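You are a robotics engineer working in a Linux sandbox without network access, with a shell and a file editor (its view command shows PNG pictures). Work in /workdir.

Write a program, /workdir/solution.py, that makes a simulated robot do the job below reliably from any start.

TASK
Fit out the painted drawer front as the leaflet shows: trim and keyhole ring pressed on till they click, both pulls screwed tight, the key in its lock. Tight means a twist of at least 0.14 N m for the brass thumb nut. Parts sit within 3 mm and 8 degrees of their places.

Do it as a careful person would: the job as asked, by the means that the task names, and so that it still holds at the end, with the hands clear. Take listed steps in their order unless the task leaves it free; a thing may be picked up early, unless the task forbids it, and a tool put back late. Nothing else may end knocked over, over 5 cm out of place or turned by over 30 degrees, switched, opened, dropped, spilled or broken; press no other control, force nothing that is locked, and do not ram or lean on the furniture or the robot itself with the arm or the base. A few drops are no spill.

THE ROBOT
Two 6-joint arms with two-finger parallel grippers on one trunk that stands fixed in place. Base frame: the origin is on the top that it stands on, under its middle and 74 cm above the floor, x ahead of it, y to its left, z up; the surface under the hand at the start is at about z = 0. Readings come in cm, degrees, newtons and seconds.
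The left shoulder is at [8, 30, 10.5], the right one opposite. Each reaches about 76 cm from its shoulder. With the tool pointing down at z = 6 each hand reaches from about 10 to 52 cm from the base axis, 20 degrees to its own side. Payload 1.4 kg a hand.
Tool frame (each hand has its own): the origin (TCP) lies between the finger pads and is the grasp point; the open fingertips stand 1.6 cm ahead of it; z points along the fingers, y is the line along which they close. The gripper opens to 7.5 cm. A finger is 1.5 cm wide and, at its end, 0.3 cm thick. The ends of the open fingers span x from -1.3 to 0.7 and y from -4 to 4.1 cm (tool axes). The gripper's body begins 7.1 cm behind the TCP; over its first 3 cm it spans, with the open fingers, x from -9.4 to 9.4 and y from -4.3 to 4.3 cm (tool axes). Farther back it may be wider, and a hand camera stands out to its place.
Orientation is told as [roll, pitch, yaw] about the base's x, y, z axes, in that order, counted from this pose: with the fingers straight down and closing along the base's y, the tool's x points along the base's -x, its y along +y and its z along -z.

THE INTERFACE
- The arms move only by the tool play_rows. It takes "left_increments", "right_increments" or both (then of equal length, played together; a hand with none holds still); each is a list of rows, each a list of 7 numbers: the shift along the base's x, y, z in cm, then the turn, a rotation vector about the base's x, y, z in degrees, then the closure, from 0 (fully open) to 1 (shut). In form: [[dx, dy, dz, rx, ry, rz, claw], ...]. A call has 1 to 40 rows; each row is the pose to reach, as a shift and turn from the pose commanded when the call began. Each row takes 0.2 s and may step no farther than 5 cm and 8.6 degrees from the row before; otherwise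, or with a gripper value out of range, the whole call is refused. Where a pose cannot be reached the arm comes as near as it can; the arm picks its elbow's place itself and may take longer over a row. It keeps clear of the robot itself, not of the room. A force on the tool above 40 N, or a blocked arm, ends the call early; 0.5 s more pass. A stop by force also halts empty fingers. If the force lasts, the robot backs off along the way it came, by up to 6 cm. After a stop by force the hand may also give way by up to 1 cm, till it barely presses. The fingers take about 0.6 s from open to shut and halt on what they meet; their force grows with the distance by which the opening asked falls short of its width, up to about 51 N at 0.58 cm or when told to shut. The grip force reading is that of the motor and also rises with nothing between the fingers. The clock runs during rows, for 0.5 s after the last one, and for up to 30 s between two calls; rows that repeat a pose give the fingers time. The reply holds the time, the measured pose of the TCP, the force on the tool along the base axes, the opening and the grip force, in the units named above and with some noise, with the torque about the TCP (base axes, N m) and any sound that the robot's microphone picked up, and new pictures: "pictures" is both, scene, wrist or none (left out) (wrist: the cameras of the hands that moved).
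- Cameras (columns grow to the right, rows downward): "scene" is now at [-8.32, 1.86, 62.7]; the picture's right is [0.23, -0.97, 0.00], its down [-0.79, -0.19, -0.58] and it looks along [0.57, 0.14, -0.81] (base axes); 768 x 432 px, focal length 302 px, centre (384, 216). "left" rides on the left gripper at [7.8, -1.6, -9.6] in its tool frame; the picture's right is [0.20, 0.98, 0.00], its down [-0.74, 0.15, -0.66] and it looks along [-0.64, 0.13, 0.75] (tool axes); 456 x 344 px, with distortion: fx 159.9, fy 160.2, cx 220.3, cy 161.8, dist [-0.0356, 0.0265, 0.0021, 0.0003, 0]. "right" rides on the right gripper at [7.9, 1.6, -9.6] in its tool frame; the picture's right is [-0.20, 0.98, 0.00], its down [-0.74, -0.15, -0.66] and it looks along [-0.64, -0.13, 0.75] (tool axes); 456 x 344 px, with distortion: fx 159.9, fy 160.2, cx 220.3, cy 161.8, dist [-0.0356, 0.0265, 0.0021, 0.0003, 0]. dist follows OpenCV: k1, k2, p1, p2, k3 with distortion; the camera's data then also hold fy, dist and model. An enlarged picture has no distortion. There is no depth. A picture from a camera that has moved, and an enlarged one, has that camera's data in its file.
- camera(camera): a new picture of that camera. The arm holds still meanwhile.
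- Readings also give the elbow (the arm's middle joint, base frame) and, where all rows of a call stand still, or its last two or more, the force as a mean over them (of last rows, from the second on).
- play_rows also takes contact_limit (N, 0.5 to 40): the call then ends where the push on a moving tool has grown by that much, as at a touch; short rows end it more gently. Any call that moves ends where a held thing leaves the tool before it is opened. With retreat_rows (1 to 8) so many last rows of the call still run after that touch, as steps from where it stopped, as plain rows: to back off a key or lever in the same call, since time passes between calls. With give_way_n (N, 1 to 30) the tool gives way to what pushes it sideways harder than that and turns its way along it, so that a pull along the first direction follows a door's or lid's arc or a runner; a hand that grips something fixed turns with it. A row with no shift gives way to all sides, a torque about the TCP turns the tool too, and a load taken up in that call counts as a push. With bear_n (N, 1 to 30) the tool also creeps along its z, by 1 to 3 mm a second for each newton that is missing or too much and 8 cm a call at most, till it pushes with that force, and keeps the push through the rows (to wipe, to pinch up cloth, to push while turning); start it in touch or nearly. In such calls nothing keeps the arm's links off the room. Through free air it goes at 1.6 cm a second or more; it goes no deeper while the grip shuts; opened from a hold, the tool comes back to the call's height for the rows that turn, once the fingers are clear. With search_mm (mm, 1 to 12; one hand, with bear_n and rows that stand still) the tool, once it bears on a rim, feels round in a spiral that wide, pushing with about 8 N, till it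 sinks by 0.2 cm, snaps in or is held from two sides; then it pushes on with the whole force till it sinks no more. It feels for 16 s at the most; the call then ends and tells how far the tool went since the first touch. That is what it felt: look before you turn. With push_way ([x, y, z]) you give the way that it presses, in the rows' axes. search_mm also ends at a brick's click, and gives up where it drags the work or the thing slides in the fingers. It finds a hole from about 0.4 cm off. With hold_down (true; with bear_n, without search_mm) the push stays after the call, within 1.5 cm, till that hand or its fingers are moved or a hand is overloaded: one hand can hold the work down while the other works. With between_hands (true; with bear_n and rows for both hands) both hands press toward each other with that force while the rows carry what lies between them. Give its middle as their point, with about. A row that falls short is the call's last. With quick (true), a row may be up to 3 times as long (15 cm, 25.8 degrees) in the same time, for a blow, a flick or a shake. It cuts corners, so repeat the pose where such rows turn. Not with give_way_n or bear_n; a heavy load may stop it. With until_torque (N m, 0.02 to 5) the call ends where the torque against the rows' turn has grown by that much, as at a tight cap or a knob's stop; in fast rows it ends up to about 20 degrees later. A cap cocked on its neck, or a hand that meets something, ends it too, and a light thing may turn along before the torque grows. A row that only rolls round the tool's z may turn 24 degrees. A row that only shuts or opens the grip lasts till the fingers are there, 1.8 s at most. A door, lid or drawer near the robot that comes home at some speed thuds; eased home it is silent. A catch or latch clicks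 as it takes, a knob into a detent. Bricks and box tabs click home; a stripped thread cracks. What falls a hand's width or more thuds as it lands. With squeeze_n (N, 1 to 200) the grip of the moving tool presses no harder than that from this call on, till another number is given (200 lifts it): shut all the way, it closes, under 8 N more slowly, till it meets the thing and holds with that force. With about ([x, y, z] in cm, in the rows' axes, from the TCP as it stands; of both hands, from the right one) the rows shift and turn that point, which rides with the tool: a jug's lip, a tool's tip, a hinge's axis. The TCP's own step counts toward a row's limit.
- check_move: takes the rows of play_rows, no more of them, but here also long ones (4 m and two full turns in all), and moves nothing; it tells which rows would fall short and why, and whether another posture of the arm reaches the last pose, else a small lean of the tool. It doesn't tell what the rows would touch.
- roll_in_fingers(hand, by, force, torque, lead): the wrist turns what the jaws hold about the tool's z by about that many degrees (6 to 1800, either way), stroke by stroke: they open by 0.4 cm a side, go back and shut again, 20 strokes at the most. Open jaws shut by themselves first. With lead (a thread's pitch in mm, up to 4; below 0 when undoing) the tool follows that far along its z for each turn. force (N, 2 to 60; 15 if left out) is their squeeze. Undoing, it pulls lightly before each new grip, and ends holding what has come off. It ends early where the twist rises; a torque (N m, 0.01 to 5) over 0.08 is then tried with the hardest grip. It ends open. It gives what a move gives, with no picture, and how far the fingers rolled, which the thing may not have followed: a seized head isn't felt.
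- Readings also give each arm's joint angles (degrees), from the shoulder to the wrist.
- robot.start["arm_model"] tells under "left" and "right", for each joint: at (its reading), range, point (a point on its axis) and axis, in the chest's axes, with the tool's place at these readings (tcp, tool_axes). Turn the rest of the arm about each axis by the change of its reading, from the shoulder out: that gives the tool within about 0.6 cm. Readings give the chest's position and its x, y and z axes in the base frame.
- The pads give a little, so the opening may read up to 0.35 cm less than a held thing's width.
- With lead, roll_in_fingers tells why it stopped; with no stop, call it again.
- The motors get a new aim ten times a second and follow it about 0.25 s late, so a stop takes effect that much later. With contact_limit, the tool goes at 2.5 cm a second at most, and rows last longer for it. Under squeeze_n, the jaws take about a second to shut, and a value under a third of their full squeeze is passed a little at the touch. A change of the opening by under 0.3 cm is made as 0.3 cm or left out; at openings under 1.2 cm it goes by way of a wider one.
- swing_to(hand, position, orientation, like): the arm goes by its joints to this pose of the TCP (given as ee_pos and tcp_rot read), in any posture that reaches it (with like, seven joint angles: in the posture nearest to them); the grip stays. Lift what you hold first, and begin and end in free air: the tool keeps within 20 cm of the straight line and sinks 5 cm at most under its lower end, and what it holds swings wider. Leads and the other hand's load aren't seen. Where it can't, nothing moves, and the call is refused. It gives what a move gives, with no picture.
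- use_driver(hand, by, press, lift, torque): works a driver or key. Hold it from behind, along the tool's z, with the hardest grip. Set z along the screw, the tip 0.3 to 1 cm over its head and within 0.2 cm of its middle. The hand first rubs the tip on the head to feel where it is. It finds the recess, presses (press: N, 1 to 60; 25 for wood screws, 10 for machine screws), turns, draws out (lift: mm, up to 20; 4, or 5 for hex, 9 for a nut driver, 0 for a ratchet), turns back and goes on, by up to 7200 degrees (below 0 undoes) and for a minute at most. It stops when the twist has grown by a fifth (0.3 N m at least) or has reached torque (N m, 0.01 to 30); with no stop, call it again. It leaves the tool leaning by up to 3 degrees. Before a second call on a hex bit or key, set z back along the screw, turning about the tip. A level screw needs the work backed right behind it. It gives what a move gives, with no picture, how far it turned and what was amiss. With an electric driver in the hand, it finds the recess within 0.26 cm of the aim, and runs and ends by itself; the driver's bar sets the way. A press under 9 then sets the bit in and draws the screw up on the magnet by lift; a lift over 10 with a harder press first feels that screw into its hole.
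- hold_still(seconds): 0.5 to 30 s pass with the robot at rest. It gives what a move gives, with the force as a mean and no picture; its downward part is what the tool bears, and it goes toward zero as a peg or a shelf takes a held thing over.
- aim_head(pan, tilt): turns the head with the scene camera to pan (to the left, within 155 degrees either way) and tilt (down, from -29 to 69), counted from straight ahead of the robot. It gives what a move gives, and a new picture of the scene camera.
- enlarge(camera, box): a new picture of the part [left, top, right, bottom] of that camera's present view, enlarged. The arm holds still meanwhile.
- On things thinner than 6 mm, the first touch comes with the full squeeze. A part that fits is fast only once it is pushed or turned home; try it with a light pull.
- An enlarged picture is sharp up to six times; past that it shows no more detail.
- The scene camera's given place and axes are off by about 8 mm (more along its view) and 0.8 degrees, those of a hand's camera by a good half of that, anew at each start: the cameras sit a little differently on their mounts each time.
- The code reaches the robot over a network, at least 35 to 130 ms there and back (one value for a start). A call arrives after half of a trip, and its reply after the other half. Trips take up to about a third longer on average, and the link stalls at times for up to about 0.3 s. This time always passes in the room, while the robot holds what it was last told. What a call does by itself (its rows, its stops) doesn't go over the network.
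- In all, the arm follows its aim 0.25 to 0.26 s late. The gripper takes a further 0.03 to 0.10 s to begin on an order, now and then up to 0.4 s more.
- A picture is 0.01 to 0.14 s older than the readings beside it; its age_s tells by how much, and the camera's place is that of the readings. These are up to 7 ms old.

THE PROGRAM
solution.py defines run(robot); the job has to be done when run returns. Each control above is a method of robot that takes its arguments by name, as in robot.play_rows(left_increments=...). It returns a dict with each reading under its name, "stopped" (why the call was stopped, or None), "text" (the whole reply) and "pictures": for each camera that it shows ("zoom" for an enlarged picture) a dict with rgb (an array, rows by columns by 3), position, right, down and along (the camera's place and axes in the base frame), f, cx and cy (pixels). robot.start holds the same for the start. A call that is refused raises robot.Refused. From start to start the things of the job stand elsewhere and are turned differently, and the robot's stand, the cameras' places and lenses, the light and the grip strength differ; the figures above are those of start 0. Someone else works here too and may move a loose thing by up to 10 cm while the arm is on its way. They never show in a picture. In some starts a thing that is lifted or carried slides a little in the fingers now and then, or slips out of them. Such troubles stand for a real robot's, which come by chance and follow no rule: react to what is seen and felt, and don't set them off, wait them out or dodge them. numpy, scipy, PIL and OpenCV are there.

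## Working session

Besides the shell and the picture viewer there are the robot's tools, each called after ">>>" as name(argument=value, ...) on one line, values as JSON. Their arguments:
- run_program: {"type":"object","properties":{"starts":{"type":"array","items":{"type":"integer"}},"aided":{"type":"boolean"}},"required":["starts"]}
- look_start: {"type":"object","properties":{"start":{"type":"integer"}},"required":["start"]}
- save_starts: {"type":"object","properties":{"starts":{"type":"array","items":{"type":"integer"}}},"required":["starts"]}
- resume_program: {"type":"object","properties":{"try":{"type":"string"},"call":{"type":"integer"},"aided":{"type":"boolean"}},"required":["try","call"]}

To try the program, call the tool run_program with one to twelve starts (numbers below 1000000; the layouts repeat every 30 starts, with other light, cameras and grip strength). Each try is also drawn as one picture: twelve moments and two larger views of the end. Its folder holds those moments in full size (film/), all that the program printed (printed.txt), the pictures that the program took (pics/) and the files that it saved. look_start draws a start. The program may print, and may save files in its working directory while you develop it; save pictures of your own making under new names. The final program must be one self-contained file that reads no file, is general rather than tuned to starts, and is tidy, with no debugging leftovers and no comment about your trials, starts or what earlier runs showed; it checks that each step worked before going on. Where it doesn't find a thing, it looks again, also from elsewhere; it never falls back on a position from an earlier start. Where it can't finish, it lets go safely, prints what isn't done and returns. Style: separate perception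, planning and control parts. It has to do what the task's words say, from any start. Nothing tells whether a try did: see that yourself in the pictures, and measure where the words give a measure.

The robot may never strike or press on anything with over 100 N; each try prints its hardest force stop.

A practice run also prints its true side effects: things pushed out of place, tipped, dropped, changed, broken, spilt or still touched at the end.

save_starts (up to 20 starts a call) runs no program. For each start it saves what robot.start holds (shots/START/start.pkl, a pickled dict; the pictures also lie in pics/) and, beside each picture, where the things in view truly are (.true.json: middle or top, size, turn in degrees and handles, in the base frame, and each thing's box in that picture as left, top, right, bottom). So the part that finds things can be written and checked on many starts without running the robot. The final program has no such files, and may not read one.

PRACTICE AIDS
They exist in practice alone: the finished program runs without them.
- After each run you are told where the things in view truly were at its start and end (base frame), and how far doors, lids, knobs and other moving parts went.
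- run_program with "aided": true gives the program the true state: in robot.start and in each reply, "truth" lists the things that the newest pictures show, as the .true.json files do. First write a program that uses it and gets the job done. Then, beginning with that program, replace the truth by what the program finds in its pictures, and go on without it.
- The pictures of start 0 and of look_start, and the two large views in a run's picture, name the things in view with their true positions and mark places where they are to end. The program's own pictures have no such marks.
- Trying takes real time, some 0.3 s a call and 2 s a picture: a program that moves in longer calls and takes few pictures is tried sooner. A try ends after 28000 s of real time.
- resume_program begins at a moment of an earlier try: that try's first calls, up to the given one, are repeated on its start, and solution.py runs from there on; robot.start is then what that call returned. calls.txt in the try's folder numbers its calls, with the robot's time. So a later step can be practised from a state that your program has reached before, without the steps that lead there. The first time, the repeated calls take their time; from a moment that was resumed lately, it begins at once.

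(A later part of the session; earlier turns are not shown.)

View /workdir/pics/w.png

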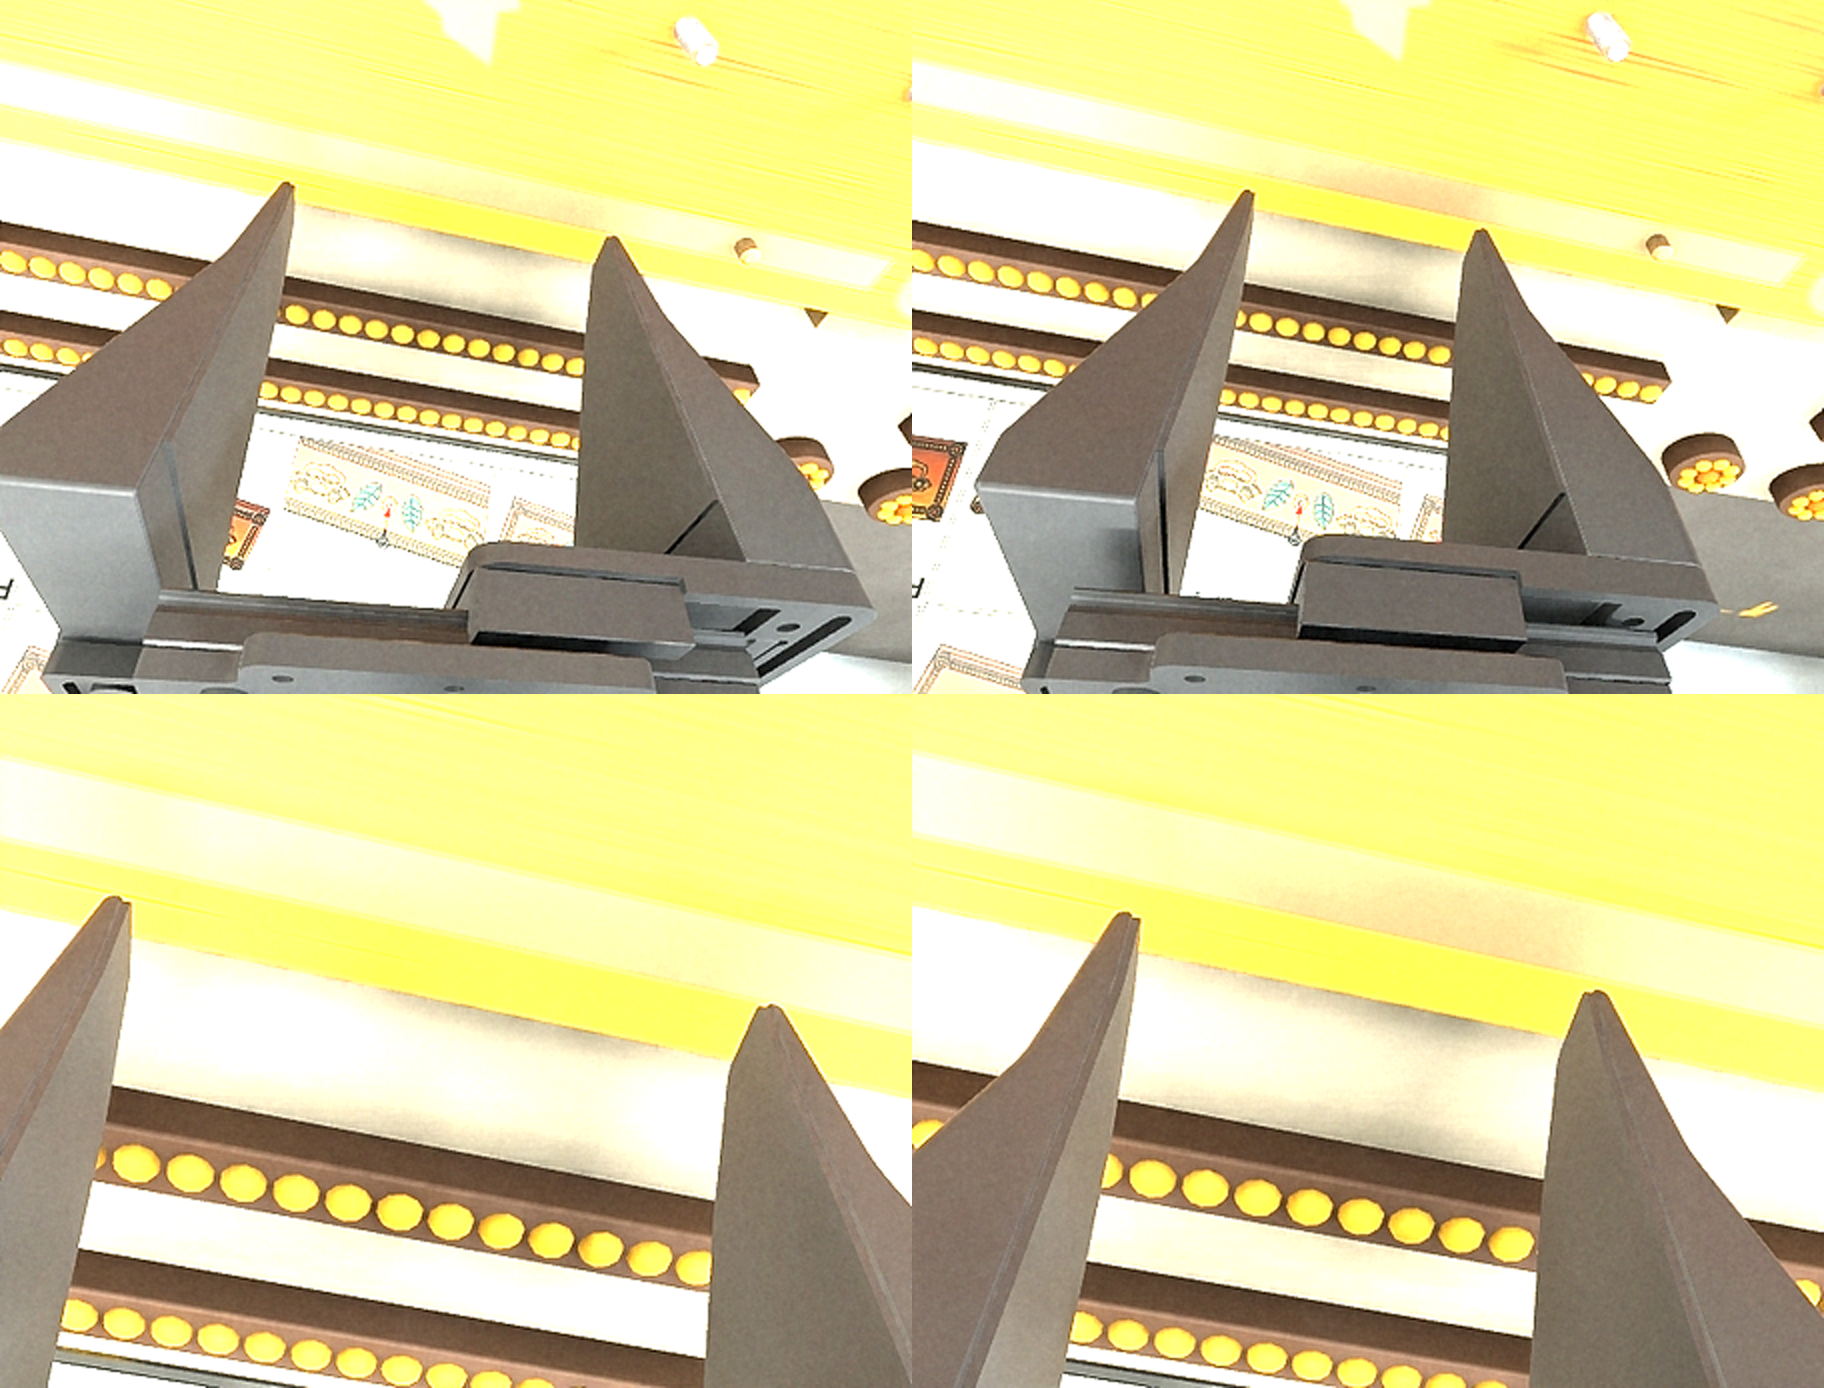

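```bash
cd /workdir && ls -la . src dev runs 2>/dev/null | head -100
```

```text
.:
total 40
drwxr-xr-x  8 agent agent 4096 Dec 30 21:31 .
drwxr-xr-x 22 root  root  4096 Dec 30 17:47 ..
drwxr-xr-x  3 agent agent 4096 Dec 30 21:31 dev
drwxr-xr-x  2 agent agent 4096 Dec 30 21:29 pics
drwxr-xr-x 10 agent agent 4096 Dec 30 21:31 runs
drwxr-xr-x 22 agent agent 4096 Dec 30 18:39 shots
-rw-r--r--  1 agent agent  705 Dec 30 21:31 solution.py
drwxr-xr-x  2 agent agent 4096 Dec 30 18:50 src
drwxr-xr-x  3 agent agent 4096 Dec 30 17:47 start0

dev:
total 76
drwxr-xr-x 3 agent agent 4096 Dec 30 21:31 .
drwxr-xr-x 8 agent agent 4096 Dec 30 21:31 ..
drwxr-xr-x 2 agent agent 4096 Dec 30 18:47 __pycache__
-rw-r--r-- 1 agent agent 2889 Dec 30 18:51 ba.py
-rw-r--r-- 1 agent agent 3509 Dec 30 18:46 base.py
-rw-r--r-- 1 agent agent  478 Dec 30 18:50 build.py
-rw-r--r-- 1 agent agent 1677 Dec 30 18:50 m1.py
-rw-r--r-- 1 agent agent 1241 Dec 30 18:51 m2.py
-rw-r--r-- 1 agent agent 1065 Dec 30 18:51 m3.py
-rw-r--r-- 1 agent agent  694 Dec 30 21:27 m4.py
-rw-r--r-- 1 agent agent 1356 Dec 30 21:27 m5.py
-rw-r--r-- 1 agent agent  374 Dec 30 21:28 m6.py
-rw-r--r-- 1 agent agent 4624 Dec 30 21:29 m7.py
-rw-r--r-- 1 agent agent  613 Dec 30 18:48 mont.py
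-rw-r--r-- 1 agent agent  760 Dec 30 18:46 ortho.py
-rw-r--r-- 1 agent agent  512 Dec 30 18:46 stitch.py
-rw-r--r-- 1 agent agent  921 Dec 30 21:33 t.py
-rw-r--r-- 1 agent agent 2164 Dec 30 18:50 tools.py

runs:
total 40
drwxr-xr-x 10 agent agent 4096 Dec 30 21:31 .
drwxr-xr-x  8 agent agent 4096 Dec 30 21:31 ..
drwxr-xr-x  3 agent agent 4096 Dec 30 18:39 002_start1
drwxr-xr-x  4 agent agent 4096 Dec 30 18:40 003_start0
drwxr-xr-x  4 agent agent 4096 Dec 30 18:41 004_start0
drwxr-xr-x  4 agent agent 4096 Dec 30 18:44 005_start8
drwxr-xr-x  4 agent agent 4096 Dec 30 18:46 006_start12
drwxr-xr-x  4 agent agent 4096 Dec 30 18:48 007_start12
drwxr-xr-x  4 agent agent 4096 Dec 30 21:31 008_start12
drwxr-xr-x  4 agent agent 4096 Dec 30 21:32 009_start12

src:
total 36
drwxr-xr-x 2 agent agent  4096 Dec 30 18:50 .
drwxr-xr-x 8 agent agent  4096 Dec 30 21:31 ..
-rw-r--r-- 1 agent agent   302 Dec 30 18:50 p00_head.py
-rw-r--r-- 1 agent agent  1967 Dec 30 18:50 p10_geometry.py
-rw-r--r-- 1 agent agent  3772 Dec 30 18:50 p20_shapes.py
-rw-r--r-- 1 agent agent 13216 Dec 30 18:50 p30_vision.py
```

```bash
cd /workdir && cat src/p00_head.py src/p10_geometry.py src/p20_shapes.py
```

```text
"""Fits out a painted drawer front with two arms, in the order of its leaflet.

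Lengths are in cm, angles in degrees, forces in newtons. A pose is a 4 x 4 matrix.
"""
import itertools
from dataclasses import dataclass, field

import cv2
import numpy as np
from scipy.spatial.transform import Rotation


# ======================================================================================
# Geometry
# ======================================================================================

X_AXIS, Y_AXIS, Z_AXIS = np.eye(3)
FINGERS_DOWN = np.diag([-1.0, 1.0, -1.0])


def unit(vector):
    vector = np.asarray(vector, float)
    return vector / max(np.linalg.norm(vector), 1e-12)


def rotation(vector):
    """The rotation matrix of a rotation vector."""
    return cv2.Rodrigues(np.radians(np.asarray(vector, float)))[0]


def rotation_vector(matrix):
    return np.degrees(Rotation.from_matrix(matrix).as_rotvec())


def make_pose(axes=np.eye(3), position=(0, 0, 0)):
    pose = np.eye(4)
    pose[:3, :3], pose[:3, 3] = axes, position
    return pose


def flat_pose(x, y, z, yaw=0.0):
    return make_pose(rotation(yaw * Z_AXIS), (x, y, z))


def inverse(pose):
    return make_pose(pose[:3, :3].T, -pose[:3, :3].T @ pose[:3, 3])


def apply(pose, points):
    return np.asarray(points, float) @ pose[:3, :3].T + pose[:3, 3]


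def nudged(pose, step):
    """The pose shifted by step[:3] and turned about its own origin by step[3:] (outer axes)."""
    return make_pose(rotation(step[3:]) @ pose[:3, :3], pose[:3, 3] + step[:3])


def shifted(pose, shift):
    return make_pose(pose[:3, :3], pose[:3, 3] + shift)


def raised(pose, height):
    return shifted(pose, height * Z_AXIS)


def step_between(start, end):
    """The step for which nudged(start, step) is end."""
    return np.r_[end[:3, 3] - start[:3, 3], rotation_vector(end[:3, :3] @ start[:3, :3].T)]


def yaw_of(pose):
    return np.degrees(np.arctan2(pose[1, 0], pose[0, 0]))


def tilt_of(pose):
    return np.degrees(np.arccos(np.clip(pose[2, 2], -1, 1)))


def turn_onto(source, target):
    """The smallest rotation that takes one direction into another."""
    axis = np.cross(source, target)
    return rotation(unit(axis) * np.degrees(np.arctan2(np.linalg.norm(axis), source @ target)))


# ======================================================================================
# Models: shapes made of flat faces and convex solids
# ======================================================================================

@dataclass
class Piece:
    """A flat polygon (with a normal) or a convex solid (without one) of a single material."""
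    points: np.ndarray
    material: str
    normal: np.ndarray = None
    level: float = 0.0
    weight: float = 1.0


def circle(radius, centre=(0, 0), count=40):
    angle = np.linspace(0, 2 * np.pi, count, endpoint=False)
    return np.c_[np.cos(angle), np.sin(angle)] * radius + centre


def rectangle(half_x, half_y, centre=(0, 0)):
    return np.array([[1, 1], [-1, 1], [-1, -1], [1, -1]]) * [half_x, half_y] + centre


def at_height(outline, z):
    return np.c_[outline, np.full(len(outline), z)]


def face(outline, z, material, up=1, weight=1.0):
    return [Piece(at_height(outline, z), material, up * Z_AXIS, z, weight)]


def lathe(profile, material, centre=(0, 0), count=40, weight=1.0):
    """The convex solid of revolution through the (radius, z) pairs of the profile."""
    points = np.vstack([at_height(circle(r, centre, count), z) for r, z in profile])
    return [Piece(points, material, None, points[:, 2].mean(), weight)]


def dome(radius, z, height, material, centre=(0, 0), count=20):
    angles = np.radians([0, 15, 30, 45, 60, 80])
    return lathe(zip(radius * np.cos(angles), z + height * np.sin(angles)), material, centre, count)


def prism(outline, low, high, top, side, bottom=None, weight=1.0):
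    outline = np.asarray(outline, float)
    if cv2.contourArea(outline.astype(np.float32), True) < 0:
        outline = outline[::-1]
    pieces = face(outline, low, bottom or top, -1, weight)
    for a, b in zip(outline, np.roll(outline, -1, axis=0)):
        corners = np.array([[*a, low], [*b, low], [*b, high], [*a, high]])
        pieces.append(Piece(corners, side, unit([b[1] - a[1], a[0] - b[0], 0]), (low + high) / 2, weight))
    return pieces + face(outline, high, top, 1, weight)


def tube(path, material, count=16):
    """Cones along a path of (x, y, z, radius) nodes."""
    pieces = []
    for a, b in zip(np.array(path[:-1]), np.array(path[1:])):
        axes = turn_onto(Z_AXIS, unit(b[:3] - a[:3]))
        points = np.vstack([at_height(circle(node[3], count=count), 0) @ axes.T + node[:3] for node in (a, b)])
        pieces.append(Piece(points, material, None, points[:, 2].mean()))
    return pieces


def moved(pieces, pose):
    return [Piece(apply(pose, p.points), p.material, None if p.normal is None else pose[:3, :3] @ p.normal,
                  p.level + pose[2, 3], p.weight) for p in pieces]


class Shape:
    """A list of pieces, stacked along the shape's z axis."""

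    def __init__(self, pieces):
        self.pieces = pieces
        self.points = np.vstack([p.points for p in pieces])
        self.ends = np.cumsum([0] + [len(p.points) for p in pieces])
        self.middles = np.array([p.points.mean(axis=0) for p in pieces])
        self.normals = np.array([np.zeros(3) if p.normal is None else p.normal for p in pieces])
        self.levels = np.array([p.level for p in pieces])
        self.low, self.high = self.points.min(axis=0), self.points.max(axis=0)
        self.corners = np.array(list(itertools.product(*zip(self.low, self.high))))

    def painting_order(self, eye):
        """The pieces that face the eye, the hindmost first."""
        offset = eye - self.middles
        facing = (offset * self.normals).sum(axis=1) >= 0
        depth = np.abs(eye[2] - self.levels) + 1e-6 * np.linalg.norm(offset, axis=1) * ~self.normals[:, 2].astype(bool)
        return [i for i in np.argsort(-np.round(depth, 7), kind="stable") if facing[i]]
```

```bash
cd /workdir && cat src/p30_vision.py
```

```text
# ======================================================================================
# Perception: fitting the models to pictures
# ======================================================================================

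COLOURS = {
    "table": (80, 74, 68), "sheet": (175, 160, 130), "ply_edge": (110, 95, 65), "block": (180, 148, 98),
    "block_side": (135, 105, 65), "paint": (210, 120, 42), "paint_side": (115, 55, 28),
    "bare": (172, 142, 92), "peg": (125, 95, 58), "peg_top": (190, 152, 102), "steel": (150, 146, 140),
    "barrel": (150, 85, 35), "bright_steel": (185, 185, 185), "hole": (25, 18, 12),
    "walnut": (88, 62, 48), "walnut_side": (55, 36, 28), "gold": (215, 158, 48), "orange": (215, 100, 35),
    "teal": (45, 128, 112), "teal_side": (28, 85, 72), "brass": (140, 100, 32), "brass_face": (150, 110, 36),
    "bore": (85, 60, 22), "key": (125, 118, 105), "key_face": (125, 112, 90), "finger": (45, 44, 42),
}
MATERIALS = list(COLOURS)
SHINY = ("brass", "brass_face", "bore", "steel", "key", "key_face", "barrel")
NEAR_PLANE = 0.5


def tones(rgb):
    """Two hue measures and a brightness; their differences hardly depend on the light."""
    logs = np.log(np.asarray(rgb, np.float32) + 8)
    red, green, blue = logs[..., 0], logs[..., 1], logs[..., 2]
    return np.stack([red - green, (red + green) / 2 - blue, 0.15 * red + 0.25 * green + 0.1 * blue], axis=-1)


MATERIAL_TONES = tones([COLOURS[m] for m in MATERIALS])
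MATERIAL_SHINES = np.array([m in SHINY for m in MATERIALS])


class View:
    """A picture without distortion, and the pose of its camera."""

    def __init__(self, rgb, focal, centre, pose):
        self.rgb, self.focal, self.centre, self.pose = rgb, focal, np.asarray(centre, float), pose
        self.size = np.array(rgb.shape[1::-1])
        self.smooth = cv2.GaussianBlur(rgb.astype(np.float32), (0, 0), 0.7)

    def pixels(self, in_camera):
        return self.centre + self.focal * in_camera[..., :2] / np.maximum(in_camera[..., 2:], 1e-3)

    def project(self, points):
        return self.pixels(apply(inverse(self.pose), points))

    def rays(self, pixels):
        slopes = (np.asarray(pixels, float) - self.centre) / self.focal
        return np.concatenate([slopes, np.ones_like(slopes[..., :1])], axis=-1) @ self.pose[:3, :3].T

    def on_level(self, pixels, z):
        """Where the rays through the pixels meet the level z."""
        rays = self.rays(pixels)
        return self.pose[:3, 3] + rays * (z - self.pose[2, 3]) / np.minimum(rays[..., 2:], -1e-3)

    def inside(self, pixels, margin=0):
        return np.all((pixels >= margin) & (pixels < self.size - margin), axis=-1)

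    def sample(self, pixels, image=None):
        grid = (pixels - 0.5).astype(np.float32)
        return cv2.remap(self.smooth if image is None else image, grid[..., 0], grid[..., 1], cv2.INTER_LINEAR,
                         borderMode=cv2.BORDER_REPLICATE)

    def limits(self):
        """Planes (normal, offset) in the camera's frame that bound what it shows, with a small margin."""
        low, high = (-20 - self.centre) / self.focal, (self.size + 20 - self.centre) / self.focal
        return np.array([[0, 0, 1, -NEAR_PLANE], [1, 0, -low[0], 0], [0, 1, -low[1], 0],
                         [-1, 0, high[0], 0], [0, -1, high[1], 0]])


def clip_polygon(points, planes):
    for plane in planes:
        side = points @ plane[:3] + plane[3]
        if len(points) == 0 or side.min() >= 0:
            continue
        after, side_after = np.roll(points, -1, axis=0), np.roll(side, -1)
        crosses = (side >= 0) != (side_after >= 0)
        share = side / np.where(crosses, side - side_after, 1)
        both = np.stack([points, points + share[:, None] * (after - points)], axis=1)
        points = both[np.c_[side >= 0, crosses]]
    return points


class Drawing:
    """What a view would show of some bodies, which are (shape, pose) pairs, the hindmost first."""

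    def __init__(self, view, bodies, under=None):
        self.view = view
        self.ids = np.zeros(view.rgb.shape[:2], np.int32) if under is None else under.ids.copy()
        self.materials = [MATERIALS.index("table")] if under is None else list(under.materials)
        self.outlines = [self.draw(shape, pose) for shape, pose in bodies]

    def draw(self, shape, pose):
        view, planes, outlines = self.view, self.view.limits(), []
        to_camera = inverse(view.pose) @ pose
        if np.any((apply(to_camera, shape.corners) @ planes[:, :3].T + planes[:, 3]).max(axis=0) < 0):
            return outlines
        points = apply(to_camera, shape.points)
        sides = points @ planes[:, :3].T + planes[:, 3]
        hidden = (np.maximum.reduceat(sides, shape.ends[:-1]) < 0).any(axis=1)
        cut = (np.minimum.reduceat(sides, shape.ends[:-1]) < 0).any(axis=1)
        for index in shape.painting_order(inverse(to_camera)[:3, 3]):
            if hidden[index]:
                continue
            piece, outline = shape.pieces[index], points[shape.ends[index]:shape.ends[index + 1]]
            if piece.normal is None:
                outline = outline[outline[:, 2] > NEAR_PLANE]
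                outline = outline[cv2.convexHull(view.pixels(outline).astype(np.float32), returnPoints=False)[:, 0]]
            if cut[index]:
                outline = clip_polygon(outline, planes)
            if len(outline) < 3:
                continue
            pixels = view.pixels(outline)
            if cv2.contourArea(pixels.astype(np.float32), True) < 0:
                outline, pixels = outline[::-1], pixels[::-1]
            cv2.fillPoly(self.ids, [np.round((pixels - 0.5) * 16).astype(np.int32)], len(self.materials), shift=4)
            outlines.append((len(self.materials), piece.weight, outline))
            self.materials.append(MATERIALS.index(piece.material))
        return outlines

    def material_map(self):
        return np.array(self.materials)[self.ids]

    def edges(self, body, spacing):
        """Evenly spaced samples of a body's visible edges between different materials."""
        view, outlines = self.view, [o for o in self.outlines[body] if o[1] > 0]
        if not outlines:
            return None
        starts = np.vstack([o[2] for o in outlines])
        ends = np.vstack([np.roll(o[2], -1, axis=0) for o in outlines])
        owner = np.repeat(np.arange(len(outlines)), [len(o[2]) for o in outlines])
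        run = view.pixels(ends) - view.pixels(starts)
        length = np.linalg.norm(run, axis=1) + 1e-9
        total = np.cumsum(length)
        marks = np.arange(spacing / 2, total[-1], spacing)
        index = np.searchsorted(total, marks)
        share = (1 - (total[index] - marks) / length[index])[:, None]
        near, far = (1 - share) / starts[index, 2:], share / ends[index, 2:]
        points = (near * starts[index] + far * ends[index]) / (near + far)
        normals = run[index, ::-1] * [1, -1] / length[index, None]
        pixels = view.pixels(points)
        keep = view.inside(pixels, 4)
        points, normals, pixels, owner = points[keep], normals[keep], pixels[keep], owner[index][keep]
        inner, outer = (self.ids[tuple((pixels + side * normals).astype(int).T[::-1])] for side in (-1.5, 1.8))
        ids, materials = np.array([o[0] for o in outlines])[owner], np.array(self.materials)
        keep = (inner == ids) & (outer < ids) & (materials[inner] != materials[outer])
        if not keep.any():
            return None
        return Edges(view, apply(view.pose, points[keep]), pixels[keep], normals[keep], materials[inner[keep]],
                     materials[outer[keep]], np.array([o[1] for o in outlines])[owner[keep]])


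@dataclass
class Edges:
    """Edge samples of a model in one view, and how far from them the picture shows its edges."""
    view: View
    points: np.ndarray
    pixels: np.ndarray
    normals: np.ndarray
    inner: np.ndarray
    outer: np.ndarray
    weights: np.ndarray
    offsets: np.ndarray = None
    strengths: np.ndarray = None

    def search(self, reach):
        """Finds, along each normal, the nearby change of colour that suits the two materials best."""
        stride = max(0.5, reach / 14)
        steps = np.arange(-np.ceil(reach / stride) - 3, np.ceil(reach / stride) + 4) * stride
        lines = self.pixels[:, None] + steps[None, :, None] * self.normals[:, None]
        along = self.normals[:, None, ::-1] * [1, -1] * max(1.0, stride)
        colour = sum(self.view.sample(lines + side * along) for side in (-1, 0, 1)) / 3
        tone = tones(colour)
        change = tone[:, 4:] - tone[:, :-4]
        expected = MATERIAL_TONES[self.outer] - MATERIAL_TONES[self.inner]
        size = np.linalg.norm(expected, axis=1, keepdims=True)
        unsure = (size < 0.45) & (MATERIAL_SHINES[self.inner] | MATERIAL_SHINES[self.outer])[:, None]
        magnitude = np.linalg.norm(change, axis=2)
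        matching = np.einsum("nsk,nk->ns", change, expected / np.maximum(size, 1e-6))
        response = np.where(unsure, magnitude, np.maximum(matching, 0) ** 2 / (magnitude + 1e-6))
        middle, rows = steps[2:-2], np.arange(len(lines))
        peaks = (response[:, 1:-1] >= response[:, :-2]) & (response[:, 1:-1] > response[:, 2:])
        best = 1 + np.argmax(peaks * response[:, 1:-1] * np.exp(-0.5 * (middle[1:-1] / (0.7 * reach)) ** 2), axis=1)
        self.strengths = peaks[rows, best - 1] * response[rows, best] / np.where(unsure[:, 0], 0.3, 0.6 * size[:, 0])
        self.offsets = middle[best] + stride * self.centre_of_change(colour, best + 2)
        self.strengths *= self.view.inside(self.pixels + self.offsets[:, None] * self.normals, 2)
        return self

    @staticmethod
    def centre_of_change(colour, index):
        """Where, counted from the index, each line of colours is half way through its change."""
        window = np.clip(index[:, None] + np.arange(-3, 4), 0, colour.shape[1] - 1)
        local = colour[np.arange(len(colour))[:, None], window]
        slope = np.maximum(np.einsum("nsk,nk->ns", np.diff(local, axis=1), local[:, -1] - local[:, 0]), 0) ** 2
        return slope @ (np.arange(6) - 2.5) / (slope.sum(axis=1) + 1e-9)

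    def trust(self):
        return self.weights * np.clip((self.strengths - 0.12) / 0.4, 0, 1)

    def linearised(self, change, origin):
        """Residuals in pixels once the body has undergone a change, and their slopes for a further step."""
        view, points = self.view, apply(change, self.points)
        in_camera = apply(inverse(view.pose), points)
        residuals = ((view.pixels(in_camera) - self.pixels) * self.normals).sum(axis=1) - self.offsets
        slope = np.c_[self.normals, -(self.normals * in_camera[:, :2]).sum(axis=1) / in_camera[:, 2]]
        slope = slope * (view.focal / in_camera[:, 2:]) @ view.pose[:3, :3].T
        return residuals, np.c_[slope, np.radians(np.cross(points - origin, slope))]


@dataclass
class Fit:
    pose: np.ndarray
    covariance: np.ndarray
    match: float = 0.0
    samples: int = 0
    edges: list = field(default_factory=list)


def spread(shift, turn, axes=np.eye(3), lever=np.zeros(3)):
    """The covariance of a pose that may shift along and turn about the axes, about a point a lever away."""
    mixing = np.zeros((6, 6))
    mixing[:3, :3] = axes * shift
    mixing[3:, 3:] = axes * turn
    mixing[:3, 3:] = np.radians(np.cross(lever, mixing[3:, 3:].T)).T
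    return mixing @ mixing.T


def fit_shape(views, shape, pose, covariance, reaches, behind=(), in_front=(), spacing=3.0, prior=None):
    """Moves a shape until its edges lie on those of the views; reaches are search widths in pixels.

    The pose is drawn toward the prior pose, or else the first pose, as firmly as the covariance says.
    """
    prior = pose if prior is None else prior
    firmness = np.linalg.inv(covariance)
    grounds = [Drawing(view, behind) for view in views]
    finest = max(view.focal for view in views)
    found = []
    for reach in reaches:
        found = []
        for view, ground in zip(views, grounds):
            edges = Drawing(view, [(shape, pose), *in_front], ground).edges(0, spacing)
            if edges is not None:
                found.append(edges.search(max(2.0, reach * view.focal / finest)))
        if not found:
            return Fit(pose, covariance)
        drawn = inverse(pose)
        widths = np.concatenate([np.full(len(e.points), max(2.0, reach * e.view.focal / finest)) for e in found])
        trust = np.concatenate([e.trust() for e in found])
        for narrowing in (0.8, 0.6, 0.45, 0.3, 0.3):
            residuals, slopes = map(np.concatenate, zip(*(e.linearised(pose @ drawn, pose[:3, 3]) for e in found)))
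            weights = trust / (1 + (residuals / (narrowing * widths)) ** 2) ** 2 / (0.45 * widths) ** 2
            normal = slopes.T @ (slopes * weights[:, None]) + firmness
            step = np.linalg.solve(normal, firmness @ step_between(pose, prior) - slopes.T @ (weights * residuals))
            pose = nudged(pose, step)
    counted = np.concatenate([e.weights for e in found])
    match = (np.minimum(2 * trust, counted) / (1 + (residuals / 1.2) ** 4)).sum() / counted.sum()
    return Fit(pose, np.linalg.inv(normal), match, len(residuals), found)
```

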